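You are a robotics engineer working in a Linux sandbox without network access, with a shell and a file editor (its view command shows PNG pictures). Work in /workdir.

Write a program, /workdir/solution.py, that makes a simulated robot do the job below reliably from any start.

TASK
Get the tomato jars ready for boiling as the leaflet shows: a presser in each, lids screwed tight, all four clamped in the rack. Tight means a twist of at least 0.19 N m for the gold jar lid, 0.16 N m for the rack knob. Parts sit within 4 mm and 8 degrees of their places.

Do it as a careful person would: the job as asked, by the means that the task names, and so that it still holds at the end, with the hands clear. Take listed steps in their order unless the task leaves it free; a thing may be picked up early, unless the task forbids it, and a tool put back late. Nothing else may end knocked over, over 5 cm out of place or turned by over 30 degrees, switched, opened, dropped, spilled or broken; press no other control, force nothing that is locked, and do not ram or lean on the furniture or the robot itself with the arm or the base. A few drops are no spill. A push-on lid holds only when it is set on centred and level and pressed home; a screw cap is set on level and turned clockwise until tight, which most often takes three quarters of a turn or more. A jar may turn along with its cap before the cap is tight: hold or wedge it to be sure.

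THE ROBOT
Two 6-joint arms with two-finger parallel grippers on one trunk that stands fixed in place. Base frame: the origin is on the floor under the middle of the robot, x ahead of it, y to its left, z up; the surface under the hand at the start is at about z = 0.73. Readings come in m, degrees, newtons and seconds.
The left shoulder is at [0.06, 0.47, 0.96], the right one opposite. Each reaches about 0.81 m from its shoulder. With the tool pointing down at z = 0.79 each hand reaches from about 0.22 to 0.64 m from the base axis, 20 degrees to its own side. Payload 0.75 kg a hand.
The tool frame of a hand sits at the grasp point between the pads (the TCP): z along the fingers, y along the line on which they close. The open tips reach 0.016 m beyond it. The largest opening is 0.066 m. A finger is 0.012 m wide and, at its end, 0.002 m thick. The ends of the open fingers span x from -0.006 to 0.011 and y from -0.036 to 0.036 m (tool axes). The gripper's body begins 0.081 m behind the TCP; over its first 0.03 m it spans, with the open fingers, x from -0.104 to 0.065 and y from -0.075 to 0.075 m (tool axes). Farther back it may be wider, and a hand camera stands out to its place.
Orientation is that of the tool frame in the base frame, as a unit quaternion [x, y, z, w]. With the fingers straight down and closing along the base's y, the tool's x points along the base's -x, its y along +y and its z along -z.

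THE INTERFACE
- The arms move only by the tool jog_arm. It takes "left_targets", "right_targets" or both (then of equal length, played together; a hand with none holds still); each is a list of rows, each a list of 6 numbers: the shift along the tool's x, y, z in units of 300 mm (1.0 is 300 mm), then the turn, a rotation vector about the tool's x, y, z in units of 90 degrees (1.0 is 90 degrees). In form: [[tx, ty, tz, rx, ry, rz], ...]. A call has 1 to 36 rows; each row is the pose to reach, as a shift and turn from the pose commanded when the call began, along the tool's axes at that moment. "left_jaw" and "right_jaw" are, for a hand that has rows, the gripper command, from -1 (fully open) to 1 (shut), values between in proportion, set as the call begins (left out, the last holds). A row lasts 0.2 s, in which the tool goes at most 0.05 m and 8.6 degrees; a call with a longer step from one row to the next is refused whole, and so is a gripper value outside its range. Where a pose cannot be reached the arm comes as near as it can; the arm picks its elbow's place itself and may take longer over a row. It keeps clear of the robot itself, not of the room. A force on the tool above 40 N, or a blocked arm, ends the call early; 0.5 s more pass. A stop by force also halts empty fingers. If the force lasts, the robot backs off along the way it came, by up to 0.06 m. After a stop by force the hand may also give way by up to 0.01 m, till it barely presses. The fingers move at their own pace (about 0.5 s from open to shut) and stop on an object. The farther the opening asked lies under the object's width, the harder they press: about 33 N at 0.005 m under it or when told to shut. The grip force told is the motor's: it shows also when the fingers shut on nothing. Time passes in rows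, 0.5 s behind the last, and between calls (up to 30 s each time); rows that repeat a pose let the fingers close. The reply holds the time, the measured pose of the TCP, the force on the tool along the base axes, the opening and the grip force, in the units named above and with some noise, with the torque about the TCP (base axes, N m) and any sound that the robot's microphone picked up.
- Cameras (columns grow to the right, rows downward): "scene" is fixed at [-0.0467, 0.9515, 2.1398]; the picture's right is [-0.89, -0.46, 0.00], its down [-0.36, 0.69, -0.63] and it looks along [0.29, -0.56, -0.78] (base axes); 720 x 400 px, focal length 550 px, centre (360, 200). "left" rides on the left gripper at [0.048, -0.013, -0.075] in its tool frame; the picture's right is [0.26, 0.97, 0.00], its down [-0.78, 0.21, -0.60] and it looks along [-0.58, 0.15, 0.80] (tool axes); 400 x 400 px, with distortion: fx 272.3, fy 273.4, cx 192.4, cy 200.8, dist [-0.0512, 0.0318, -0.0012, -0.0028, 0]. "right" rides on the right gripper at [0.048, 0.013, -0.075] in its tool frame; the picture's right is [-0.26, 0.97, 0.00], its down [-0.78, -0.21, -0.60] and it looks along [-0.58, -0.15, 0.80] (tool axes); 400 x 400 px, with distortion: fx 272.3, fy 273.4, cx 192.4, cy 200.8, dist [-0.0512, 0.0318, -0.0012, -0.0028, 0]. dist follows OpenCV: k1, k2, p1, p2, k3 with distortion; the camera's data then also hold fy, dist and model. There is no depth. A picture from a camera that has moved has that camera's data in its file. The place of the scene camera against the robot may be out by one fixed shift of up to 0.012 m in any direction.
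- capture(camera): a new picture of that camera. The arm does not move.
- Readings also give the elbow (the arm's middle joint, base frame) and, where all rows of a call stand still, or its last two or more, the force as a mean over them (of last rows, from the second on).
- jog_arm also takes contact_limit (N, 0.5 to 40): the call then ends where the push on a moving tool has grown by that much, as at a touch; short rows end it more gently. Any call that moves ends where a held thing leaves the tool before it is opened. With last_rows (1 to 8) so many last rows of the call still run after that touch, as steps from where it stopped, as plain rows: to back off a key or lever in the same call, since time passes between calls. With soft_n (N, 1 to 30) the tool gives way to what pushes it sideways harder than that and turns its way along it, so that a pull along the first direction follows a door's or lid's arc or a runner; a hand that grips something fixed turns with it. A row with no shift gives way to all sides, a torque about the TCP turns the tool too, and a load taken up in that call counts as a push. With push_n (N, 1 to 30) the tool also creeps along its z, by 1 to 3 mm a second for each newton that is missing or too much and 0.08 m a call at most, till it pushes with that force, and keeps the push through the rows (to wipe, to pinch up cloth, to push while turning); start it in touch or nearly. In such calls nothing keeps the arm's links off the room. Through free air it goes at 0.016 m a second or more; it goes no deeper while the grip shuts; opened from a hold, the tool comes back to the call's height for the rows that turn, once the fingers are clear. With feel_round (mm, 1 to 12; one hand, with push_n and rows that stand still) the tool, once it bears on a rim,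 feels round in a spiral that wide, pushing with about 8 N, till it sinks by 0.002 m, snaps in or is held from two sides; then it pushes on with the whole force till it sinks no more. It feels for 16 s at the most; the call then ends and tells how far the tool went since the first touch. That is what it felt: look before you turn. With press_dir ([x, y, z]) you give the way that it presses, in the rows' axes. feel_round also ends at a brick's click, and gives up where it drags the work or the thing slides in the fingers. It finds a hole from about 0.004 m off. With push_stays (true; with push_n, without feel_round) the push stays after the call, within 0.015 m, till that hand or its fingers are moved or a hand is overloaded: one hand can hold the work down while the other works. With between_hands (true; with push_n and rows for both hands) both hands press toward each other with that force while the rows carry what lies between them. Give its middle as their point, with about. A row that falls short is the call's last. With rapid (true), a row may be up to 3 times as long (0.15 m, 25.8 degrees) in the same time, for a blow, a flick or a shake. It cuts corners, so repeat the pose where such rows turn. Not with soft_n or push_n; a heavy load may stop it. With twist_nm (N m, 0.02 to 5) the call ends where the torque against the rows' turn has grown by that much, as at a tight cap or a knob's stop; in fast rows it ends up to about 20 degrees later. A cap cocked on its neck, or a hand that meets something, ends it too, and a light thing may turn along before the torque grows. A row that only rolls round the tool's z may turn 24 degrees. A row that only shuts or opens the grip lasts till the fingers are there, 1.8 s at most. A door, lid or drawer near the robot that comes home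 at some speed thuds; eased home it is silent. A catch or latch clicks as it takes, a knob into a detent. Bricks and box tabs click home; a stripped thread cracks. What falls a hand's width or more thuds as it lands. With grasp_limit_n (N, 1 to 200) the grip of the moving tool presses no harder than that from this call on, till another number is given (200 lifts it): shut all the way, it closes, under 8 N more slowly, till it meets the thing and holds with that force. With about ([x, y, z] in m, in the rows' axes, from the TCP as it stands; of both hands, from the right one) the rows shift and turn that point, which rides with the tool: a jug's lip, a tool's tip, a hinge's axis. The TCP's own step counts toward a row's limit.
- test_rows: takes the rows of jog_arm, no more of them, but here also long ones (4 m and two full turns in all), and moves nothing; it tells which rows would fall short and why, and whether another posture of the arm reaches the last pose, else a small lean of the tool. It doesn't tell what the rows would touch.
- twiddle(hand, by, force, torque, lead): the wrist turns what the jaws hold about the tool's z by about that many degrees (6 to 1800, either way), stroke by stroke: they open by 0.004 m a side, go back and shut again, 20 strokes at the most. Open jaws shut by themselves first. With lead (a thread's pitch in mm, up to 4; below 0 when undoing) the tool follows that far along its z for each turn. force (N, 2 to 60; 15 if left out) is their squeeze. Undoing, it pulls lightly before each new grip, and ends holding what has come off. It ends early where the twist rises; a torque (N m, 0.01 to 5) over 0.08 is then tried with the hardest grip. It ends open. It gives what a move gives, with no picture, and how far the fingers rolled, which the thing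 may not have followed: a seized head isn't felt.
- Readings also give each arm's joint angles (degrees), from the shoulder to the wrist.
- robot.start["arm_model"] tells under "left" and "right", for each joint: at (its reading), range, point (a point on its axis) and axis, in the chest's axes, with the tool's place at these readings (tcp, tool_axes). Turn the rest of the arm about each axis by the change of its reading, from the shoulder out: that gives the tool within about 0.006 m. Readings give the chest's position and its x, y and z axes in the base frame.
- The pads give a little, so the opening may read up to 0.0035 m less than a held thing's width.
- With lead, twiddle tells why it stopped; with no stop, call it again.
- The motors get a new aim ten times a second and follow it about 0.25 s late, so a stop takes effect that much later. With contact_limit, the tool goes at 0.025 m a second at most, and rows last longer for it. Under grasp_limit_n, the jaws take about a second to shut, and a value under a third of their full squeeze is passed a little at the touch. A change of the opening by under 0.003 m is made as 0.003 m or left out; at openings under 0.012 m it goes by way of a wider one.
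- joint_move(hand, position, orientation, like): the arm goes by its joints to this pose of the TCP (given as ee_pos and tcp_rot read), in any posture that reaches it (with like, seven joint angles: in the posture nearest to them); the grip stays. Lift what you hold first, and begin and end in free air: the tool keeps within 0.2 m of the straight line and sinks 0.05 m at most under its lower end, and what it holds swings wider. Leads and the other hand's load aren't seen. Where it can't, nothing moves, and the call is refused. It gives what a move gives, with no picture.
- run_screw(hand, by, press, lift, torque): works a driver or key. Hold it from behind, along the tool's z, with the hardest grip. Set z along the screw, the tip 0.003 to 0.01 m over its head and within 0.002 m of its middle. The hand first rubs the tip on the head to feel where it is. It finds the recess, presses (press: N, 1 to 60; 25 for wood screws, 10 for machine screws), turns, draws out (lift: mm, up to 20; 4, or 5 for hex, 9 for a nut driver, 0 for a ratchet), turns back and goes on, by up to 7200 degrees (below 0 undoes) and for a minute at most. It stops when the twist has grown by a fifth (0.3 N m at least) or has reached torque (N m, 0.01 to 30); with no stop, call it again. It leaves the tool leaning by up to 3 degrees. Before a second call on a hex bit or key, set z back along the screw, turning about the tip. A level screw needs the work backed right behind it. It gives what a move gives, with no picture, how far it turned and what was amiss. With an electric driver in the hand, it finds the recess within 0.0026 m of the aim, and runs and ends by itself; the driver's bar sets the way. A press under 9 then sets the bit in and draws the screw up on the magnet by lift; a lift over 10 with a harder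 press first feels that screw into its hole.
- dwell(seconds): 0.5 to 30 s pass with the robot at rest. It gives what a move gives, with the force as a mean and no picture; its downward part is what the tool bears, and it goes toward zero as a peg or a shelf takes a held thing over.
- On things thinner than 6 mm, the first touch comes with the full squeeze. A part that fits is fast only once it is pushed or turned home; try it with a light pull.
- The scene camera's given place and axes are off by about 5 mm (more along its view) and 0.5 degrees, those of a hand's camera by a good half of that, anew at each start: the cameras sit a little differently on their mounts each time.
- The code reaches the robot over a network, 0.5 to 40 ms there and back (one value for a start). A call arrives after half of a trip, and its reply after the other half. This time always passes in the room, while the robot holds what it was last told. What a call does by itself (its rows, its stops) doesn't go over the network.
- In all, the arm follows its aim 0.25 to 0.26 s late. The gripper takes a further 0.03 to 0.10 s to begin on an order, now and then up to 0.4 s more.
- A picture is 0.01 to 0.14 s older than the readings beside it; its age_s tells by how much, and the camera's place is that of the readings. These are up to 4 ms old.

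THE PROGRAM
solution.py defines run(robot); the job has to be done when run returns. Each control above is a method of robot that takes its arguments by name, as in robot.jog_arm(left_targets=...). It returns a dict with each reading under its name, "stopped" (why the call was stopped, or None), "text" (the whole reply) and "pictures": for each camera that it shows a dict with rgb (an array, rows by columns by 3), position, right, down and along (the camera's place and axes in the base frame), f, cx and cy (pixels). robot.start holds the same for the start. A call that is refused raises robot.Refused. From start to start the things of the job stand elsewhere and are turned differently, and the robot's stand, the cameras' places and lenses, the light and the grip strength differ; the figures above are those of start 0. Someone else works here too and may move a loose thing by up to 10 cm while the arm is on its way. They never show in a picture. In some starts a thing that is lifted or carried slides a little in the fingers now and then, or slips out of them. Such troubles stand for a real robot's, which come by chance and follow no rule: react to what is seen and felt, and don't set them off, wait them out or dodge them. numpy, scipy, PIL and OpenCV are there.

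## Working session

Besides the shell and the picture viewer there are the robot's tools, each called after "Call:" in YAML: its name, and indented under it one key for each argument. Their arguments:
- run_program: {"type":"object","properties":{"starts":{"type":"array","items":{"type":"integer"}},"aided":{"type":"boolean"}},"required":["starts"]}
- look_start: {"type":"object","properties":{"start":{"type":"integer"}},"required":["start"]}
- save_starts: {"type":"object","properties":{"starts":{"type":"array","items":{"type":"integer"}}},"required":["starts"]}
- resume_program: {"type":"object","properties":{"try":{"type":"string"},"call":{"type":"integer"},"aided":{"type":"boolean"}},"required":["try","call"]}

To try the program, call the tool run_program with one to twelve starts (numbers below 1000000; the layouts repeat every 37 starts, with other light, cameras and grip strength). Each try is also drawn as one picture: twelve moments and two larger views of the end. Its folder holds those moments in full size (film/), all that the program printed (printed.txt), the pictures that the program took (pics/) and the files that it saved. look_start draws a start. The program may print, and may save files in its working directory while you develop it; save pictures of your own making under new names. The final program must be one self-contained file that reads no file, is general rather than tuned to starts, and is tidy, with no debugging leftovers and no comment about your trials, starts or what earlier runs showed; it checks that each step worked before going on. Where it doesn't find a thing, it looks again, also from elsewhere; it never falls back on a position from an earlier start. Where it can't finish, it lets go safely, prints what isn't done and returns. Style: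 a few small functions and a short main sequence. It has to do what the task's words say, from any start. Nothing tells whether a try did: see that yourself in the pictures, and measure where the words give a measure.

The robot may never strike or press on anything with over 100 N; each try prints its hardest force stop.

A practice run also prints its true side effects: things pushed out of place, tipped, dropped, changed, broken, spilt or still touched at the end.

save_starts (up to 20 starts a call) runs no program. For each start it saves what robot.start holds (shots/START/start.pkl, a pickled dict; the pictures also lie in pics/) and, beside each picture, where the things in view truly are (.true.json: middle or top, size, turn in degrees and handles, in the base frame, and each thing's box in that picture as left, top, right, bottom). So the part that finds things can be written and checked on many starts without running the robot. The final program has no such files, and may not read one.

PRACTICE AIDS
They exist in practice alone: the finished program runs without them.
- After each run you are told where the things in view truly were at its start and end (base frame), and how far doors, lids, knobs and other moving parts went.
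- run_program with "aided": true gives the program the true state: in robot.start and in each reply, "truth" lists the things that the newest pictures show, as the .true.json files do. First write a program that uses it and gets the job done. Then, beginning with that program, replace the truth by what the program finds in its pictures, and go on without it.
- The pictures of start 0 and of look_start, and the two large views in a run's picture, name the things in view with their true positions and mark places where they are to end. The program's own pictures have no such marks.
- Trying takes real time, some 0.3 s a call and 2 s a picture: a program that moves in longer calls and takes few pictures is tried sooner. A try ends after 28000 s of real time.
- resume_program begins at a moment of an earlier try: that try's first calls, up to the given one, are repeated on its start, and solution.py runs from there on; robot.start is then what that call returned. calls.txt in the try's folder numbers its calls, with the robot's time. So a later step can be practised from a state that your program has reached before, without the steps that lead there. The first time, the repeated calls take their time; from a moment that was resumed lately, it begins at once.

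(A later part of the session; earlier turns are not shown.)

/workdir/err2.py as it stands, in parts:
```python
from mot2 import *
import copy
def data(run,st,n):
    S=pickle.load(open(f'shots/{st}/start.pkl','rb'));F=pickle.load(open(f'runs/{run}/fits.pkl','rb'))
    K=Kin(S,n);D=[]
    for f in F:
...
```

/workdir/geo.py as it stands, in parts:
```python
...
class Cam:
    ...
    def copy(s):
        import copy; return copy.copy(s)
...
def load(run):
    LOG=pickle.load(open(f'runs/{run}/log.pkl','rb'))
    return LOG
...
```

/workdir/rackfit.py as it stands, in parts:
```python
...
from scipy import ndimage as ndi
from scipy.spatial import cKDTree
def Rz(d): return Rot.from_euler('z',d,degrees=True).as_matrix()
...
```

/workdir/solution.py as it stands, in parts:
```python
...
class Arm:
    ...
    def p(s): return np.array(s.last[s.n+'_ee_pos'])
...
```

View /workdir/v/a.png

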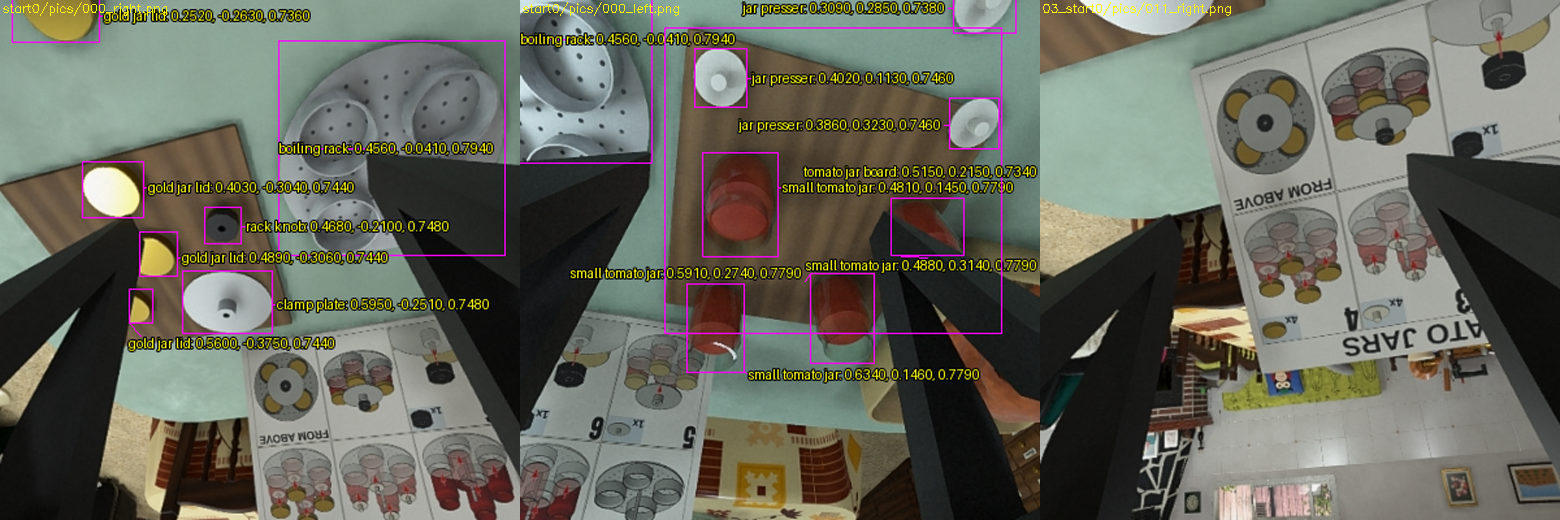

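View /workdir/v/b.png

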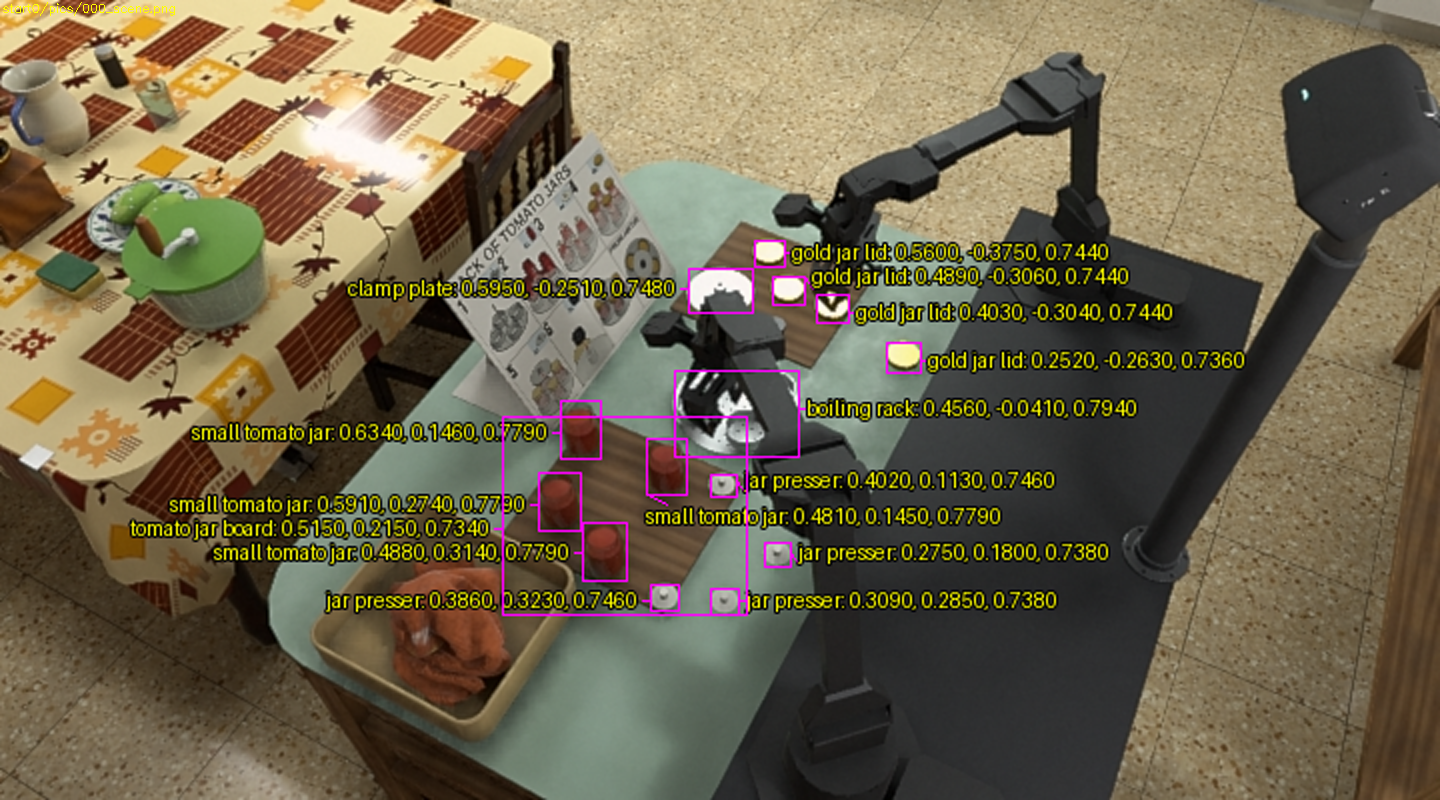

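```bash
mkdir -p /workdir/src && cd /workdir && df -h . | tail -1 && cat > src/a_base.py <<'EOF'
import cv2
import numpy as np
from scipy import ndimage
from scipy.optimize import least_squares
from scipy.spatial import cKDTree

TABLE = 0.73
UP = np.array([0.0, 0.0, 1.0])


class Trouble(Exception):
    """A step did not work."""


# ---------------------------------------------------------------- geometry

def unit(v):
    return v / np.linalg.norm(v, axis=-1, keepdims=True)


def turn(degrees):
    """Rotation matrix of a rotation vector in degrees."""
    return cv2.Rodrigues(np.radians(np.asarray(degrees, float)))[0]


def turn_of(rotation):
    """Rotation vector, in degrees, of a rotation matrix."""
    return np.degrees(Rotation.from_matrix(rotation).as_rotvec())


def pose(position=(0, 0, 0), rotation=np.eye(3)):
    result = np.eye(4)
    result[:3, :3], result[:3, 3] = rotation, position
    return result


def measured_pose(position, axes):
    u, _, vt = np.linalg.svd(np.transpose(axes))
    return pose(position, u @ vt)


def carry(frame, points):
    return np.asarray(points) @ frame[:3, :3].T + frame[:3, 3]


def shifted(frame, shift):
    return pose(frame[:3, 3] + shift, frame[:3, :3])


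def difference(a, b):
    """Shift (m) and turn (degrees) that lead from pose b to pose a."""
    return np.r_[a[:3, 3] - b[:3, 3], turn_of(a[:3, :3] @ b[:3, :3].T)]


def pointing(yaw, lean=0.0, side=0.0):
    """Tool axes: fingers down, leaning toward the heading yaw and to its side."""
    return (turn([0, 0, yaw]) @ turn([0, -lean, 0]) @ turn([side, 0, 0])
            @ np.diag([-1.0, 1.0, -1.0]))


def heading(v):
    return np.degrees(np.arctan2(v[1], v[0]))


def apart(a, b):
    return np.hypot(a[0] - b[0], a[1] - b[1])


EOF
sed -i 's/^from scipy.spatial import cKDTree/from scipy.spatial import cKDTree\nfrom scipy.spatial.transform import Rotation/' src/a_base.py
cat > src/b_arm.py <<'EOF'
# ---------------------------------------------------------------- arms

JOINTS = [0, 1, 3, 4, 5, 6]
WRIST = pose([0, 0, -0.2])
REACH = 0.597
FULL_GAP = 0.066
STICTION = np.array([0.37, 0.75, 0.53, 0.17, 0.17, 0.36])
SAG = np.array([0, 2.1, 2.1, 0, 0, 0])


class Arm:
    """One arm. Poses are true poses: the readings corrected by self.errors."""

    def __init__(self, robot, name):
        self.robot, self.name = robot, name
        model, chest = robot.start["arm_model"][name], robot.start["chest position"]
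        self.zero = np.array(model["at"])[JOINTS]
        self.limits = np.array(model["range"])[JOINTS]
        self.pivots = np.array(model["point"])[JOINTS] + chest
        self.axes = unit(np.array(model["axis"])[JOINTS])
        self.tool = measured_pose(np.add(model["tcp"], chest), model["tool_axes"])
        self.shoulder = self.pivots[1]
        self.given_mount = np.linalg.inv(self.tool) @ camera_pose(robot.start["pictures"][name])
        self.errors = np.zeros(15)
        self.rack_views, self.finger_edges = [], []
        self.stiction, self.side = STICTION.copy(), np.zeros(6)
        self.q = self.zero
        self.read(robot.start)
        self.command = self.q + self.sag(self.q)

    def chain(self, q):
        """Read pose of the tool and its Jacobian (m and degrees per degree)."""
        frame, axes, pivots = np.eye(4), [], []
        for axis, pivot, angle in zip(self.axes, self.pivots, q - self.zero):
            axes.append(frame[:3, :3] @ axis)
            pivots.append(carry(frame, pivot))
            rotation = turn(axis * angle)
            frame = frame @ pose(pivot - rotation @ pivot, rotation)
        frame = frame @ self.tool
        levers = np.radians(np.cross(axes, frame[:3, 3] - pivots))
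        return frame, np.c_[levers, axes].T

    def solve(self, goal, q):
        """Joint readings at which the read pose is goal."""
        weights = np.array([300.0] * 3 + [1.0] * 3)
        for _ in range(50):
            frame, jacobian = self.chain(q)
            miss = difference(goal, frame) * weights
            if np.abs(miss).max() < 2e-3:
                return q
            step = np.linalg.lstsq(jacobian * weights[:, None], miss, rcond=1e-4)[0]
            q = q + step * min(1, 15 / np.abs(step).max())
        raise Trouble(f"a pose is out of the {self.name} arm's reach")

    def stand(self, errors):
        middle = np.array([0.3, 0, TABLE])
        tilt = turn([errors[13], errors[14], 0])
        return pose(middle - tilt @ middle + UP * errors[12] / 1000, tilt)

    def mount(self, errors):
        return pose(self.given_mount[:3, 3] + errors[6:9] / 1000,
                    turn(errors[9:12]) @ self.given_mount[:3, :3])

    def pose_at(self, q, errors):
        return self.stand(errors) @ self.chain(q + errors[:6])[0]

    @property
    def pose(self):
        return self.pose_at(self.q, self.errors)

    def joints_for(self, goal, q):
        offsets = self.errors[:6]
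        return self.solve(np.linalg.inv(self.stand(self.errors)) @ goal, q + offsets) - offsets

    def reaches(self, goal):
        wrist = (goal @ WRIST)[:3, 3]
        if not 0.22 < np.linalg.norm(wrist - self.shoulder) < REACH:
            return False
        bearing = heading(wrist - self.shoulder)
        roll = (bearing - heading(-goal[:3, 0]) + 180) % 360 - 180
        try:
            q = self.joints_for(goal, np.array([bearing, 10, 90, 0, 70, roll]))
        except Trouble:
            return False
        return np.all(q > self.limits[:, 0] + 4) and np.all(q < self.limits[:, 1] - 4)

    def sag(self, q):
        frame, jacobian = self.chain(q)
        wrist_rise = jacobian[2] + np.radians(np.cross(jacobian[3:].T, -0.2 * frame[:3, 2]))[:, 2]
        return SAG * np.degrees(wrist_rise)

    def read(self, reply):
        self.reply = reply
        rotation = Rotation.from_quat(reply[self.name + "_tcp_rot"]).as_matrix()
        self.q = self.solve(pose(reply[self.name + "_ee_pos"], rotation),
                            np.array(reply[self.name + "_joint angles"])[JOINTS])
        self.gap = reply[self.name + "_finger_gap"]

    def jog(self, rows, gap=None, **options):
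        options[self.name + "_targets"] = np.asarray(rows, float).tolist()
        if gap is not None:
            options[self.name + "_jaw"] = float(np.clip(1 - 2 * gap / FULL_GAP, -1, 1))
        self.read(self.robot.jog_arm(**options))
        return self.reply["stopped"]

    def send(self, commands, **options):
        """Play joint commands as rows; tell why the arm stopped, if it did."""
        for first in range(0, len(commands), 36):
            origin = np.linalg.inv(self.chain(self.command)[0])
            steps = [origin @ self.chain(c)[0] for c in commands[first:first + 36]]
            self.command = commands[first:first + 36][-1]
            stopped = self.jog([np.r_[s[:3, 3] / 0.3, turn_of(s[:3, :3]) / 90] for s in steps], **options)
            if stopped:
                return stopped
        return None

    def glide(self, goal, speed=0.03, **options):
        """Go straight to goal, leading each joint by its friction and its sag."""
        start, change = self.pose @ WRIST, difference(goal @ WRIST, self.pose @ WRIST)
        way = max(np.linalg.norm(change[:3]), np.linalg.norm(difference(goal, self.pose)[:3]))
        count = int(1.5 * max(way / speed, np.linalg.norm(change[3:]) / 6.5)) + 2
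        before, side, q, commands = self.q, self.side, self.q, []
        for share in np.arange(1, count + 1) / count:
            part = change * share ** 2 * (3 - 2 * share)
            wrist = pose(start[:3, 3] + part[:3], turn(part[3:]) @ start[:3, :3])
            last, q = q, self.joints_for(wrist @ np.linalg.inv(WRIST), q)
            side = np.where(np.abs(q - last) > 0.03 / count, np.sign(q - last), side)
            commands.append(q + self.sag(q) + side * self.stiction)
        stopped = self.send(commands + commands[-1:], **options)
        self.note(before, q, side)
        self.side = side
        self.command = self.q + self.sag(self.q) + side * self.stiction
        return stopped

    def note(self, before, q, side):
        pass

    def move(self, goal, within=0.003, **options):
        """Glide to goal and trim until the tool is within that distance."""
        for _ in range(5):
            if self.glide(goal, **options):
                raise Trouble(f"the {self.name} arm was stopped: {self.reply['stopped']}")
            miss = difference(goal, self.pose)
            if np.linalg.norm(miss[:3]) < within and np.linalg.norm(miss[3:]) < 0.3 + 300 * within:
                return

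    def grip(self, gap, rows=3, **options):
        self.jog(np.zeros((rows, 6)), gap, **options)
        return self.gap

    def look(self):
        return View(self, self.robot.capture(camera=self.name)["pictures"][self.name])


EOF
cat > src/c_view.py <<'EOF'
# ---------------------------------------------------------------- pictures

# Edges of a finger that stand out against the scene (mm, tool axes, y outward from the pad).
FINGER_EDGES = np.array([[[7.87, 1.0, 19.8], [13.99, 13.11, -9.38]],
                         [[-6.0, 1.3, 2.1], [-15.29, 3.9, -23.91]],
                         [[1.0, 0.0, 16.0], [6.6, 0.0, 16.0]]])
FINGER_HULL = np.array([[x, y, z] for z, xs, ys in ((16.5, (-2.5, 10), (-0.5, 3)),
                                                    (-10, (-11.5, 15), (1, 14.5)),
                                                    (-30, (-19, 20), (3, 22)),
                                                    (-48, (-27, 27), (6, 29)))
                        for x in xs for y in ys])


def camera_pose(picture):
    return measured_pose(picture["position"], [picture["right"], picture["down"], picture["along"]])


def on_finger(points, gap, side):
    return (np.asarray(points) / 1000 + [0, gap / 2, 0]) * [1, side, 1]


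class View:
    """A picture of a hand's camera, with the means to measure in it."""

    def __init__(self, arm, picture):
        self.arm, self.gap, self.rgb = arm, arm.gap, picture["rgb"]
        self.matrix = np.array([[picture["f"], 0, picture["cx"]],
                                [0, picture.get("fy", picture["f"]), picture["cy"]], [0, 0, 1]])
        self.dist = np.array(picture.get("dist", np.zeros(5)), float)
        self.q = arm.solve(camera_pose(picture) @ np.linalg.inv(arm.given_mount), arm.q)
        self.place()

    def place(self):
        self.tool = self.arm.pose_at(self.q, self.arm.errors)
        self.camera = self.tool @ self.arm.mount(self.arm.errors)
        self.free = np.ones(self.rgb.shape[:2], np.uint8)
        for side in (-1, 1):
            outline = self.pixels(carry(self.tool, on_finger(FINGER_HULL, self.gap, side)))
            cv2.fillConvexPoly(self.free, cv2.convexHull(np.int32(outline)), 0)
        self.free = cv2.erode(self.free, np.ones((7, 7), np.uint8), borderValue=0)

    def pixels(self, points, camera=None):
        camera = self.camera if camera is None else camera
        local = (points - camera[:3, 3]) @ camera[:3, :3]
        depth = np.maximum(local[..., 2], 1e-4)
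        x, y = local[..., 0] / depth, local[..., 1] / depth
        r2 = np.minimum(x * x + y * y, 2)
        k1, k2, p1, p2, k3 = self.dist
        scale = 1 + r2 * (k1 + r2 * (k2 + r2 * k3))
        bent = np.stack([x * scale + 2 * p1 * x * y + p2 * (r2 + 2 * x * x),
                         y * scale + 2 * p2 * x * y + p1 * (r2 + 2 * y * y)], -1)
        return bent * np.diag(self.matrix)[:2] + self.matrix[:2, 2]

    def rays(self, pixels, camera=None):
        camera = self.camera if camera is None else camera
        flat = cv2.undistortPoints(np.reshape(pixels, (-1, 1, 2)).astype(float), self.matrix, self.dist)
        return np.c_[flat[:, 0], np.ones(len(flat))] @ camera[:3, :3].T

    def at_height(self, pixels, z, camera=None):
        eye, rays = (self.camera if camera is None else camera)[:3, 3], self.rays(pixels, camera)
        return eye + rays * ((z - eye[2]) / rays[:, 2:])

    def sample(self, image, pixels, smooth=cv2.INTER_LINEAR):
        grid = np.clip(pixels, -9, 999).astype(np.float32)
        return cv2.remap(image, grid[..., 0], grid[..., 1], smooth)

    def sees(self, pixels):
        return self.sample(self.free, np.reshape(pixels, (1, -1, 2)), cv2.INTER_NEAREST)[0] > 0


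def brightening(view, pixels, normals, reach):
    """Where the picture brightens most along each normal, and by how much."""
    steps = np.arange(-reach - 1, reach + 1.1, 0.5)
    grey = cv2.GaussianBlur(view.rgb.mean(2).astype(np.float32), (0, 0), 0.7)
    profiles = view.sample(grey, pixels[:, None] + steps[:, None] * normals[:, None], cv2.INTER_CUBIC)
    slope = profiles[:, 2:] - profiles[:, :-2]
    best, each = slope[:, 1:-1].argmax(1) + 1, np.arange(len(slope))
    a, b, c = slope[each, best - 1], slope[each, best], slope[each, best + 1]
    offset = steps[best + 1] + np.clip(0.25 * (a - c) / np.minimum(a - 2 * b + c, -1e-6), -0.5, 0.5)
    return pixels + offset[:, None] * normals, b


def normals_of(curve):
    return unit(np.gradient(curve, axis=0)[:, ::-1] * [1, -1])


def finger_edges(view, reach):
    """Points on the fingers' edges, with where the picture shows them."""
    mount, found = view.arm.mount(view.arm.errors), []
    for side in (-1, 1):
        middle = view.pixels(on_finger([0, 8, -5], view.gap, side), mount)
        for (first, last), count in zip(FINGER_EDGES, (8, 8, 3)):
            points = on_finger(np.linspace(first, last, count), view.gap, side)
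            pixels = view.pixels(points, mount)
            normals = normals_of(pixels)
            normals *= np.sign(np.sum((pixels - middle) * normals, 1))[:, None]
            seen, contrast = brightening(view, pixels, normals, reach)
            keep = (contrast > 8) & (np.abs(seen - 200) < 195 - reach).all(1)
            found.append(np.c_[points, seen, normals][keep])
    return np.concatenate(found)


EOF
cat > src/d_rack.py <<'EOF'
# ---------------------------------------------------------------- the rack as a gauge

RACK_FLOOR = TABLE + 0.003
RACK_RADIUS = 0.102
HOLE_PITCH = 0.016
HOLES = np.array([(i, j) for i in range(-5, 6) for j in range(-5, 6) if 0 < i * i + j * j <= 29])
ERROR_SPREAD = np.array([1.5, 0.7, 0.7, 4, 2, 4] + [3] * 3 + [0.35] * 3 + [5, 0.6, 0.6])


def dark_dots(view, middle, half, step=0.0006):
    """Small dark spots at the height of the rack's floor."""
    line = np.arange(-half, half, step)
    xs, ys = np.meshgrid(middle[0] + line, middle[1] + line, indexing="ij")
    pixels = view.pixels(np.stack([xs, ys, np.full_like(xs, RACK_FLOOR)], -1))
    shade = np.log(np.abs(view.sample(view.rgb.mean(2).astype(np.float32), pixels, cv2.INTER_CUBIC)) + 10)
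    width = 0.0014 / step
    xx, yy, xy = (ndimage.gaussian_filter(shade, width, order) * width ** 2
                  for order in ((2, 0), (0, 2), (1, 1)))
    both, weaker = xx + yy, (xx + yy) / 2 - np.hypot((xx - yy) / 2, xy)
    peaks = (both == ndimage.maximum_filter(both, 5)) & (weaker > 0.018)
    peaks &= view.sample(view.free, pixels, cv2.INTER_NEAREST) > 0
    i, j = np.nonzero(peaks[1:-1, 1:-1]) + np.ones((2, 1), int)
    di, dj = ((a - c) / (2 * np.minimum(a - 2 * both[i, j] + c, -1e-9))
              for a, c in ((both[i - 1, j], both[i + 1, j]), (both[i, j - 1], both[i, j + 1])))
    return np.c_[xs[i, j] + di * step, ys[i, j] + dj * step]


def grow_grid(dots, seed, first_step):
    """Number the dots that form a square grid around the seed."""
    across = np.array([-first_step[1], first_step[0]])
    mapping = np.linalg.inv(np.vstack([np.c_[first_step, across, dots[seed]], [0, 0, 1]]))
    for radius in (1.5, 2.3, 3.2, 4.5, 6, 8, 11, 11):
        nodes = cv2.perspectiveTransform(dots[None], mapping)[0]
        off = np.linalg.norm(nodes - nodes.round(), axis=1)
        near = (off < (0.22 if radius < 3 else 0.12)) & (np.linalg.norm(nodes, axis=1) < radius)
        if near.sum() < 5 or np.linalg.matrix_rank(nodes[near].round() - nodes[near][0].round()) < 2:
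            return None
        if near.sum() < 16:
            affine = np.linalg.lstsq(np.c_[dots[near], np.ones(near.sum())], nodes[near].round(), rcond=None)[0]
            mapping = np.vstack([affine.T, [0, 0, 1]])
        else:
            mapping = cv2.findHomography(dots[near], nodes[near].round())[0]
    near &= off < 0.07
    return dots[near], nodes[near].round()


def hole_grid(dots):
    """The largest grid of dots with the pitch of the rack's holes."""
    best = np.zeros((0, 2)), np.zeros((0, 2))
    if len(dots) < 12:
        return best
    distances, neighbours = cKDTree(dots).query(dots, 5)
    for seed in np.argsort(np.abs(distances[:, 1:] - HOLE_PITCH).max(1))[:10]:
        grid = grow_grid(dots, seed, dots[neighbours[seed, 1]] - dots[seed])
        if grid and len(grid[0]) > len(best[0]):
            best = grid
    return best


def rack_frame(x, y, yaw):
    return pose([x, y, RACK_FLOOR], turn([0, 0, yaw]))


def sight_rack(view, middle, half=0.15):
    """The camera's pose over the rack by the holes in its floor, and whether the
    holes seen leave no doubt about which is the middle one."""
    dots, nodes = hole_grid(dark_dots(view, middle, half))
    if len(dots) < 22:
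        return None, False
    shifts = np.array([(i, j) for i in range(-6, 7) for j in range(-6, 7)])
    squares = np.sum((nodes - shifts[:, None]) ** 2, 2)
    inside = (squares > 0) & (squares <= 29)
    counts = inside.sum(1)
    best, second = np.argsort(-counts)[:2]
    sure = counts[best] - counts[second] >= 2
    if not sure:
        centre = cv2.perspectiveTransform(np.array([[middle[:2]]]), cv2.findHomography(dots, nodes)[0])[0]
        best = np.argmin(np.linalg.norm(shifts - centre, axis=1) + 9 * (counts < counts.max() - 1))
    holes = np.c_[(nodes - shifts[best]) * HOLE_PITCH, np.zeros(len(nodes))][inside[best]]
    pixels = view.pixels(np.c_[dots, np.full(len(dots), RACK_FLOOR)])[inside[best]]
    _, angles, shift = cv2.solvePnP(holes, pixels, view.matrix, view.dist)
    over = np.linalg.inv(pose(shift[:, 0], turn(np.degrees(angles[:, 0]))))
    quarter = np.round(heading((view.camera @ np.linalg.inv(over))[:3, 0]) / 90)
    return pose(rotation=turn([0, 0, 90 * quarter])) @ over, sure


def calibrate(arm):
    """Fit the arm's errors to all its views of the rack and of its own fingers.
    Each group in arm.rack_views saw the rack standing still; returns the last group's rack."""
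    def misfit(x):
        errors, mount, parts = x[:15], arm.mount(x[:15]), [x[:15] / ERROR_SPREAD]
        for group, place in zip(arm.rack_views, x[15:].reshape(-1, 3)):
            rack = rack_frame(place[0] / 1000, place[1] / 1000, place[2])
            for view, over in group:
                miss = difference(arm.pose_at(view.q, errors) @ mount @ np.linalg.inv(over), rack)
                miss[5] = (miss[5] + 45) % 90 - 45
                parts.append(miss / [2e-4, 2e-4, 3e-4, 0.08, 0.08, 0.05])
        for view, edges in arm.finger_edges:
            parts.append(np.sum((view.pixels(edges[:, :3], mount) - edges[:, 3:5]) * edges[:, 5:], 1) / 0.5)
        return np.concatenate(parts)

    racks = [group[-1][0].camera @ np.linalg.inv(group[-1][1]) for group in arm.rack_views]
    x = np.r_[arm.errors, np.ravel([[*r[:2, 3] * 1000, heading(r[:3, 0])] for r in racks])]
    x = least_squares(misfit, x, loss="soft_l1", f_scale=2, x_scale="jac", max_nfev=25).x
    arm.errors = x[:15]
    return rack_frame(x[-3] / 1000, x[-2] / 1000, x[-1]) if racks else None


def calibrate_on_fingers(arm, views):
    for reach in (12, 6, 3, 2):
        arm.finger_edges = [(view, finger_edges(view, reach)) for view in views]
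        calibrate(arm)
    for view in views:
        view.place()


def viewpoint(arm, target, rotation, distance, row=125):
    """Tool pose that shows target at that distance, between the open fingers."""
    mount = arm.mount(arm.errors)
    ray = unit(np.array([0.0, (row - 200) / 272, 1.0]))
    sight = unit(mount[:3, :3] @ ray * [1, 0, 1])
    return pose(target - rotation @ (mount[:3, 3] * [1, 0, 1] + sight * distance), rotation)


EOF
cat > src/dev.py <<'EOF'
# ======== dev harness
import pickle, time, traceback
np.set_printoptions(precision=2, suppress=True, linewidth=200)
def _pack(r):
    r = dict(r); r['pictures'] = {k: dict(p, rgb=cv2.imencode('.png', p['rgb'])[1]) for k, p in r.get('pictures', {}).items()}; return r
def _unpack(r):
    r = dict(r); r['pictures'] = {k: dict(p, rgb=cv2.imdecode(p['rgb'], 1)) for k, p in r.get('pictures', {}).items()}; return r
class TapeEnd(BaseException): pass
class Tape:
    """Logs all calls; replays the first `upto` calls of an earlier log."""
    def __init__(s, robot, replay=None, upto=10**9):
        s.live = robot; s.log = []; s.old = []
        if replay:
            s.old = pickle.load(open(f'/workdir/runs/{replay}/log.pkl', 'rb'))[:upto + 1]
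            s.start = _unpack(s.old[0][2])
        else: s.start = robot.start
        s.log.append(('start', {}, _pack(s.start)))
        s.Refused = robot.Refused if robot else type('Refused', (Exception,), {})
        s.last = s.start; s.truth = s.start.get('truth')
    def __getattr__(s, name):
        def call(**kw):
            n = len(s.log)
            if n < len(s.old):
                if s.old[n][0] != name: raise TapeEnd(f'replay differs at {n}: {s.old[n][0]} / {name}')
                r = _unpack(s.old[n][2]); s.log.append(s.old[n])
            else:
                if s.live is None: raise TapeEnd('end')
                r = getattr(s.live, name)(**kw); s.log.append((name, kw, _pack(r)))
            s.last = r
            if r.get('pictures') and 'truth' in r: s.truth = r['truth']
            return r
        return call
    @property
    def n(s): return len(s.log) - 1
    def save(s):
        if s.live is not None: pickle.dump(s.log, open('log.pkl', 'wb'))
def truths(tape, name): return [t for t in tape.truth if t['name'] == name]
def run(robot):
    tape = Tape(robot, *REPLAY)
    try: main(tape)
    except (Exception, TapeEnd): traceback.print_exc(file=__import__('sys').stdout)
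    finally: tape.save()
EOF
cat > build.py <<'EOF'
import sys,glob
# build.py experiment.py [run upto]
core=''.join(open(f).read() for f in sorted(glob.glob('/workdir/src/[a-z]_*.py')))
open('/workdir/core.py','w').write(core+'REPLAY=()\n'+open('/workdir/src/dev.py').read())
if len(sys.argv)>1:
    rep=(sys.argv[2],int(sys.argv[3])) if len(sys.argv)>2 else ()
    open('/workdir/solution.py','w').write(core+f'REPLAY={rep!r}\n'+open('/workdir/src/dev.py').read()+open(sys.argv[1]).read())
EOF
python build.py; cat > t7.py <<'EOF'
from core import *
import json
class R: pass
for s in range(27):
    r=R();r.start=pickle.load(open(f'shots/{s}/start.pkl','rb'))
    T=[t for c in('scene','left','right') for t in (lambda j:j if isinstance(j,list) else j['things'])(json.load(open(f'shots/{s}/pics/000_{c}.true.json'))) if t['name']=='boiling rack'][0]
    o=''
    for n in('left','right'):
        a=Arm(r,n);v=View(a,r.start['pictures'][n]);t0=time.time()
        calibrate_on_fingers(a,[v]);t1=time.time()
        over,sure=sight_rack(v,np.array([0.47,0,0]),0.25)
        o+=f' | {n} {a.errors[6:12]} {len(a.finger_edges[0][1])} '
        if over is not None:
            k=v.camera@np.linalg.inv(over);o+=f'{sure} {(k[:3,3]-[*T["centre"][:2],RACK_FLOOR])*1000} {heading(k[:3,0]):.1f}/{T["yaw"]}'
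        o+=' %.1f %.1f'%(t1-t0,time.time()-t1)
    print(s,o)
EOF
python t7.py
```

```text
/dev/vda        252G  1.8G   80G   3% /
0  | left [ 0.69  1.04  1.07 -0.31 -0.19 -0.01] 30  0.1 0.1 | right [-0.62 -0.7   2.09  0.02 -0.01  0.16] 37 False [-24.69  12.09   0.87] -0.7/-93.0 0.1 0.1
1  | left [ 1.71  0.96  1.06 -0.09 -0.17  0.09] 36  0.1 0.1 | right [ 2.83  2.16 -1.89  0.03 -0.04 -0.11] 36 False [-16.63 -17.57   4.76] -3.7/-92.0 0.1 0.1
2  | left [ 2.88 -1.33 -0.38  0.12  0.12  0.02] 37  0.1 0.1 | right [ 2.75 -2.52 -1.89  0.12 -0.05 -0.23] 36 False [-4.54 -8.64 -1.  ] 0.4/-90.0 0.1 0.1
3  | left [ 5.73 -1.42 -4.34 -0.01  0.12  0.09] 29 False [3.47 6.41 2.47] 0.9/-1.0 0.1 0.1 | right [-1.85  1.89  1.61 -0.13 -0.27  0.14] 37 False [ -6.33 -19.07   3.53] 1.2/-1.0 0.1 0.1
4  | left [-0.65 -1.8   0.4  -0.25 -0.27 -0.14] 32  0.1 0.1 | right [-0.45 -3.08  0.71 -0.16 -0.1   0.02] 37 False [ 0.6  -0.67  4.23] 1.4/-90.0 0.1 0.1
5  | left [ 0.76  2.95 -1.05  0.06  0.07 -0.12] 37  0.1 0.1 | right [ 1.63 -0.32  1.63 -0.1  -0.07  0.02] 37  0.1 0.1
6  | left [-1.48 -0.19  1.64  0.23 -0.09  0.03] 29  0.1 0.1 | right [ 5.07 -0.66 -2.6  -0.11  0.05  0.05] 37 True [  8.59 -10.86  -0.83] 0.9/-92.0 0.1 0.1
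7  | left [ 2.32  1.02 -0.45 -0.04  0.09 -0.2 ] 34 False [-18.42  79.45   8.71] 0.3/180.0 0.1 0.1 | right [ 1.15  2.63 -0.28 -0.01  0.04  0.01] 37 True [-2.37  1.26  4.07] -0.7/180.0 0.1 0.1
8  | left [ 4.17 -3.08  0.83 -0.13 -0.01  0.1 ] 32  0.1 0.1 | right [-2.23 -1.01 -1.79  0.05 -0.24  0.2 ] 37  0.1 0.1
9  | left [-0.42  1.72  5.23 -0.01  0.02 -0.06] 34  0.1 0.1 | right [ 0.32  0.93  2.62 -0.15  0.13  0.33] 36 False [ -7.28 -35.1    0.61] -4.4/-90.0 0.1 0.1
10  | left [ 2.49 -0.26  0.53  0.05  0.07 -0.17] 36  0.1 0.1 | right [-5.92 -1.09  5.88  0.08 -0.16  0.15] 37 False [-11.26  -2.56  -1.47] 5.2/-89.0 0.1 0.1
11  | left [-0.94  0.59  4.38  0.04 -0.09 -0.03] 34  0.1 0.1 | right [ 2.32 -0.95 -2.91  0.19  0.06  0.17] 37 False [-7.5  18.13 12.08] -5.0/-93.0 0.1 0.1
12  | left [ 3.64  0.39 -0.9  -0.31  0.    0.26] 36 False [18.76 19.82  2.45] 2.3/-90.0 0.1 0.1 | right [ 5.3   1.78 -5.85 -0.03  0.15 -0.02] 37  0.1 0.1
13  | left [-1.23 -0.27  0.72  0.16  0.07 -0.09] 34 False [-18.5    2.03  -2.32] -2.3/-90.0 0.1 0.1 | right [-0.82 -2.93  2.88  0.13  0.17 -0.07] 37 False [  0.29 -19.28  -5.51] 3.6/-90.0 0.1 0.1
14  | left [ 0.51  1.62 -0.36  0.11  0.1  -0.22] 34  0.1 0.1 | right [-1.34  1.68 -0.4   0.11  0.09 -0.01] 36 True [ -3.33 -17.68  -3.3 ] -1.2/-90.0 0.1 0.1
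15  | left [ 1.27  3.2  -1.39 -0.05 -0.28  0.13] 36  0.1 0.1 | right [-0.53  2.2   0.22 -0.34  0.01  0.07] 37 False [ -5.84 -18.64   7.03] 3.0/-88.0 0.1 0.1
16  | left [ 1.37 -1.35 -1.34  0.32 -0.16 -0.14] 36  0.1 0.1 | right [-1.27  1.59 -2.03 -0.13  0.01 -0.11] 37 False [-0.75  3.95  4.57] -3.6/-96.0 0.1 0.1
17  | left [ 1.87  0.62  1.3  -0.11  0.07 -0.2 ] 37 False [-37.   -2.2   4.8] -6.7/-95.0 0.1 0.1 | right [-1.33 -1.14  1.87 -0.02 -0.04 -0.1 ] 35 False [-10.12 -22.04   3.69] -4.9/-95.0 0.1 0.1
18  | left [ 3.49  1.2  -3.73  0.1  -0.09  0.07] 37  0.1 0.1 | right [-2.6  -0.8  -0.81 -0.01 -0.12  0.38] 37 False [-22.05  17.33  13.72] 3.8/-90.0 0.1 0.1
19  | left [-3.86 -3.46  2.95  0.05  0.    0.01] 37  0.1 0.1 | right [-1.14 -0.13  1.19 -0.11 -0.13  0.41] 36 False [  0.96 -20.15  -2.59] -2.5/-90.0 0.1 0.1
20  | left [ 0.07 -0.52 -4.11  0.1  -0.1   0.12] 37  0.1 0.1 | right [-1.47 -2.32  3.12  0.1  -0.22 -0.02] 37 True [ 19.64 -22.52   4.79] -0.4/-92.0 0.1 0.1
21  | left [ 0.17  1.27  3.38 -0.05 -0.2  -0.35] 37  0.1 0.1 | right [ 0.32 -0.75  0.41  0.   -0.33 -0.05] 37  0.1 0.1
22  | left [-0.15 -1.23  1.01 -0.25 -0.19 -0.05] 36  0.1 0.1 | right [ 1.14 -3.24 -2.45 -0.23 -0.17  0.09] 37 False [-4.6  -0.1   2.06] 1.4/-90.0 0.1 0.1
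23  | left [ 6.23 -0.84 -3.29  0.02  0.41 -0.28] 34  0.1 0.1 | right [ 0.19  2.69  0.92  0.25  0.37 -0.12] 38 True [ 18.02 -37.7    1.19] -1.4/0.0 0.1 0.1
24  | left [ 0.88  0.24  6.02 -0.04  0.04  0.02] 32 False [-19.31 -17.81   6.04] 0.1/-90.0 0.1 0.1 | right [ 0.99 -1.03 -6.59  0.   -0.22  0.41] 37 False [ 2.83 -8.32  5.73] 1.5/-90.0 0.1 0.1
25  | left [-2.28 12.22  0.74  2.    1.48  6.5 ] 30 False [-15.26  -5.65  -5.42] -8.9/-91.0 0.1 0.1 | right [-1.37  0.54  0.87 -0.11  0.28 -0.04] 37 False [-20.8   15.43   4.71] -0.5/-91.0 0.1 0.1
26  | left [-4.23  2.16  7.53 -0.05 -0.32  0.13] 34  0.1 0.1 | right [ 0.85 -0.66  2.16  0.02 -0.08  0.08] 37 False [-16.76  -5.46   1.46] 4.4/-84.0 0.1 0.1
```

```bash
cd /workdir && python - <<'EOF'
s=open('src/d_rack.py').read()
s=s.replace('''        for view, edges in arm.finger_edges:
            parts.append(np.sum((view.pixels(edges[:, :3], mount) - edges[:, 3:5]) * edges[:, 5:], 1) / 0.5)
''','''        for view, edges in arm.finger_edges:
            parts.append(np.sum((view.pixels(edges[:, :3], mount) - edges[:, 3:5]) * edges[:, 5:], 1) / 0.25)
''')
s=s.replace('''    for reach in (12, 6, 3, 2):
        arm.finger_edges = [(view, finger_edges(view, reach)) for view in views]
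        calibrate(arm)
    for view in views:
        view.place()
''','''    """Find how the camera sits on the hand, from the fingers in the mean of some views."""
    blend = copy.copy(views[0])
    blend.rgb = np.mean([view.rgb for view in views], 0)
    for reach in (24, 12, 6, 3, 2):
        arm.finger_edges = [(blend, finger_edges(blend, reach))]
        calibrate(arm)
    for view in views:
        view.place()
''')
s+='''def reachable_viewpoint(arm, target, swing=0, lean=0, side=0, distance=0.27, lowest=0.92):
    """A viewpoint near the one asked for that the arm can take, clear of everything."""
    bearing = heading(target - arm.shoulder)
    for more in range(0, 60, 5):
        rotation = pointing(bearing + swing * (1 - more / 90), lean + more, side)
        for back in np.arange(0, 0.3, 0.01):
            goal = viewpoint(arm, target, rotation, distance + back)
            if goal[2, 3] > lowest:
                break
        if arm.reaches(goal):
            return goal
    raise Trouble(f"the {arm.name} arm cannot look there")


def gauge_rack(arm, middle, angles):
    """View the bare rack from several angles, calibrate the arm on it and return its frame."""
    group, views = [], []
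    for swing, lean, side in angles:
        arm.move(reachable_viewpoint(arm, middle, swing, lean, side), within=0.02)
        views.append(arm.look())
        over, sure = sight_rack(views[-1], middle)
        if sure:
            group.append((views[-1], over))
            middle = (views[-1].camera @ np.linalg.inv(over))[:3, 3]
    if len(group) < min(3, len(angles)):
        raise Trouble("the rack could not be measured")
    arm.rack_views.append(group)
    if not arm.finger_edges:
        calibrate_on_fingers(arm, views)
    return calibrate(arm)


'''
open('src/d_rack.py','w').write(s)
s=open('src/a_base.py').read()
s=s.replace('import cv2\n','import copy\n\nimport cv2\n',1)
open('src/a_base.py','w').write(s)
EOF
cat > e1.py <<'EOF'
def park(arm):
    s=1 if arm.name=='left' else -1
    arm.move(pose([0.28,0.36*s,1.0],pointing(-20*s)),within=0.02)
ANG=[(0,0,0),(-60,-15,0),(-35,10,15),(0,20,0),(35,10,-15),(60,-15,0),(0,-25,0)]
def main(robot):
    L,R=Arm(robot,'left'),Arm(robot,'right')
    park(L);park(R)
    R.move(reachable_viewpoint(R,np.array([0.48,0,TABLE]),distance=0.36),within=0.02)
    v=R.look();over,sure=sight_rack(v,np.array([0.48,0,0]),0.25)
    mid=(v.camera@np.linalg.inv(over))[:3,3];print(sure,mid)
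    rack=gauge_rack(R,mid,ANG)
    t=truths(robot,'boiling rack')[0]
    print(len(R.rack_views[0]),R.errors,(rack[:3,3]-t['centre'])*1000,heading(rack[:3,0]),t['yaw'])
    rng=np.random.default_rng(0)
    base=pose([0.3,0.0,0.92],pointing(60))
    R.move(base,within=0.02)
    for k in range(24):
        sc=[0.03,0.003,0.001][k%3]
        goal=pose(R.pose[:3,3]+rng.normal(size=3)*sc*[1,1,.3],turn(rng.normal(size=3)*sc*100)@R.pose[:3,:3]) if k%6 else base
        if not R.reaches(goal): continue
        q0=R.q;q1=R.joints_for(goal,R.q);s0=R.side
        R.glide(goal)
        print(k,'dq',q1-q0,'rev',(R.side!=s0)*1,'over',(R.q-q1)*R.side,'miss',difference(R.pose,goal)[:3]*1000)
    print('n',robot.n,R.reply['time'])
EOF
python build.py e1.py
```

```text
(no output)
```

Call:
run_program:
  starts: [0]
  aided: true

```text
start 0: the program ran to its end; ended at 65 s after 42 calls; force stops 0; side effects: none; picture: runs/007_start0/film.png
truly, at the start (base frame, m): boiling rack middle [0.456, -0.041, 0.794], turned -93.0 degrees; small tomato jar middle [0.481, 0.145, 0.779], turned -45.0 degrees; jar presser middle [0.402, 0.113, 0.746], turned -90.0 degrees; small tomato jar middle [0.591, 0.274, 0.779], turned 78.0 degrees; jar presser middle [0.309, 0.285, 0.738], turned 3.0 degrees; small tomato jar middle [0.634, 0.146, 0.779], turned 171.0 degrees; jar presser middle [0.386, 0.323, 0.746], turned -42.0 degrees; small tomato jar middle [0.488, 0.314, 0.779], turned -77.0 degrees; jar presser middle [0.275, 0.18, 0.738], turned -7.0 degrees; clamp plate middle [0.595, -0.251, 0.748], turned -92.0 degrees; gold jar lid middle [0.403, -0.304, 0.744], turned 41.0 degrees; gold jar lid middle [0.252, -0.263, 0.736], turned 178.0 degrees; gold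 jar lid middle [0.56, -0.375, 0.744], turned 90.0 degrees; gold jar lid middle [0.489, -0.306, 0.744], turned -92.0 degrees; rack knob middle [0.468, -0.21, 0.748], turned -93.0 degrees; tomato jar board middle [0.515, 0.215, 0.734], turned -90.0 degrees
truly, at the end (base frame, m): boiling rack middle [0.456, -0.041, 0.794], turned -93.0 degrees; small tomato jar middle [0.481, 0.145, 0.779], turned -45.0 degrees; jar presser middle [0.402, 0.113, 0.746], turned -90.0 degrees; small tomato jar middle [0.591, 0.274, 0.779], turned 78.0 degrees; jar presser middle [0.309, 0.285, 0.738], turned 3.0 degrees; small tomato jar middle [0.634, 0.146, 0.779], turned 171.0 degrees; jar presser middle [0.386, 0.323, 0.746], turned -42.0 degrees; small tomato jar middle [0.488, 0.314, 0.779], turned -77.0 degrees; jar presser middle [0.275, 0.18, 0.738], turned -7.0 degrees; clamp plate middle [0.595, -0.251, 0.748], turned -92.0 degrees; gold jar lid middle [0.252, -0.263, 0.736], turned 178.0 degrees; gold jar lid middle [0.56, -0.375, 0.744], turned 90.0 degrees; gold jar lid middle [0.489, -0.306, 0.744], turned -92.0 degrees; rack knob middle [0.468, -0.21, 0.748], turned -93.0 degrees; tomato jar board middle [0.515, 0.215, 0.734], turned -90.0 degrees; jar lid board middle [0.514, -0.302, 0.734], turned -92.0 degrees
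 0.19] miss [-1.08  2.68 -0.09]
4 dq [ 0.01  0.37 -0.63 -0.06 -0.2  -0.08] rev [0 1 1 0 0 1] over [ 0.04  0.02  0.17  0.22 -0.08 -0.03] miss [0.56 0.3  0.69]
5 dq [-0.06  0.15 -0.21 -0.08  0.13 -0.07] rev [1 0 0 0 1 0] over [ 0.01 -0.13 -0.23 -0.07 -0.17  0.1 ] miss [-0.31 -0.31 -0.07]
6 dq [ -7.55   5.43 -11.56   2.67   5.16  -8.85] rev [0 0 0 1 0 0] over [ 0.08 -0.23 -0.3   0.02  0.22 -0.12] miss [-0.3  -1.96  0.57]
7 dq [ 0.21 -0.57  1.04  0.13 -0.58  0.09] rev [1 1 1 0 1 1] over [ 0.24 -0.08 -0.05 -0.2   0.31  0.32] miss [-0.75  1.75 -0.53]
8 dq [ 0.07 -0.27  0.43 -0.04 -0.35 -0.07] rev [0 0 0 1 0 1] over [-0.05  0.02  0.22  0.17  0.14  0.16] miss [ 0.75 -0.85 -0.97]
9 dq [ -3.7   17.07 -31.91   3.19  18.    -9.14] rev [1 1 1 1 1 0] over [ 0.16 -0.93 -1.52  0.4  -0.88 -0.04] miss [-0.26 -0.71  1.4 ]
11 dq [ 0.15 -0.4   0.74 -0.06 -0.47  0.18] rev [1 1 1 1 1 1] over [ 0.04 -0.35 -0.88  0.14 -0.48 -0.1 ] miss [0.41 0.55 1.02]
12 dq [  3.27 -15.08  28.58  -3.14 -15.96   8.73] rev [0 0 0 0 0 0] over [ 0.12 -0.39 -0.29 -0.08 -0.3  -0.1 ] miss [-1.28  0.57 -2.06]
13 dq [-0.06 -0.82  1.16  0.02 -0.16  0.02] rev [1 0 0 0 0 0] over [-0.01  0.05  0.22  0.31  0.18  0.35] miss [ 0.8  -0.68 -0.67]
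14 dq [-0.05  0.64 -1.17 -0.1   0.73 -0.11] rev [0 1 1 0 1 1] over [ 0.18 -0.12  0.13 -0.15  0.17  0.06] miss [ 1.01 -0.48  1.79]
15 dq [-2.41  1.4  -5.48 -3.82  6.44 -5.12] rev [0 0 0 0 0 0] over [ 0.04  0.33  0.54 -0.08  0.35  0.11] miss [ 0.42  0.51 -0.29]
16 dq [ 0.37  1.67 -3.03 -0.15  1.51  0.6 ] rev [1 0 0 0 0 1] over [ 0.18  0.2   0.34 -0.09  0.29 -0.04] miss [-1.62  1.11 -0.1 ]
17 dq [ 0.15 -0.19  0.31 -0.   -0.27  0.  ] rev [0 1 1 0 1 0] over [ 0.02 -0.01  0.13  0.09  0.19  0.17] miss [ 0.2   0.11 -0.75]
18 dq [ 1.88 -3.44  9.15  4.07 -8.97  4.41] rev [0 0 0 1 0 0] over [0.04 0.35 0.65 0.15 0.48 0.02] miss [-1.11 -0.33 -0.15]
19 dq [ 0.33  1.18 -2.02 -0.03  1.07  0.03] rev [0 1 1 1 1 0] over [ 0.   -0.18 -0.16  0.22  0.05  0.06] miss [ 0.32 -0.95  0.82]
20 dq [-0.04  0.03  0.03 -0.02  0.09 -0.13] rev [1 0 0 0 0 1] over [0.03 0.22 0.42 0.02 0.23 0.06] miss [0.64 0.57 0.21]
21 dq [ 0.3  -5.68  8.56 -3.7  -0.46 -1.06] rev [1 1 1 0 1 0] over [-0.03 -0.   -0.02 -0.07  0.14  0.23] miss [0.3  0.48 0.06]
22 dq [ 0.74 -0.45  0.88  0.02 -0.42  0.71] rev [0 0 0 0 0 1] over [-0.09 -0.03  0.03  0.03 -0.08  0.  ] miss [ 0.6  -0.79 -0.39]
23 dq [-0.15 -0.13  0.13  0.09 -0.05 -0.28] rev [1 0 0 1 0 1] over [-0.03  0.03  0.03  0.2   0.13 -0.12] miss [-0.71  0.72  0.  ]
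n 42 65.2
```

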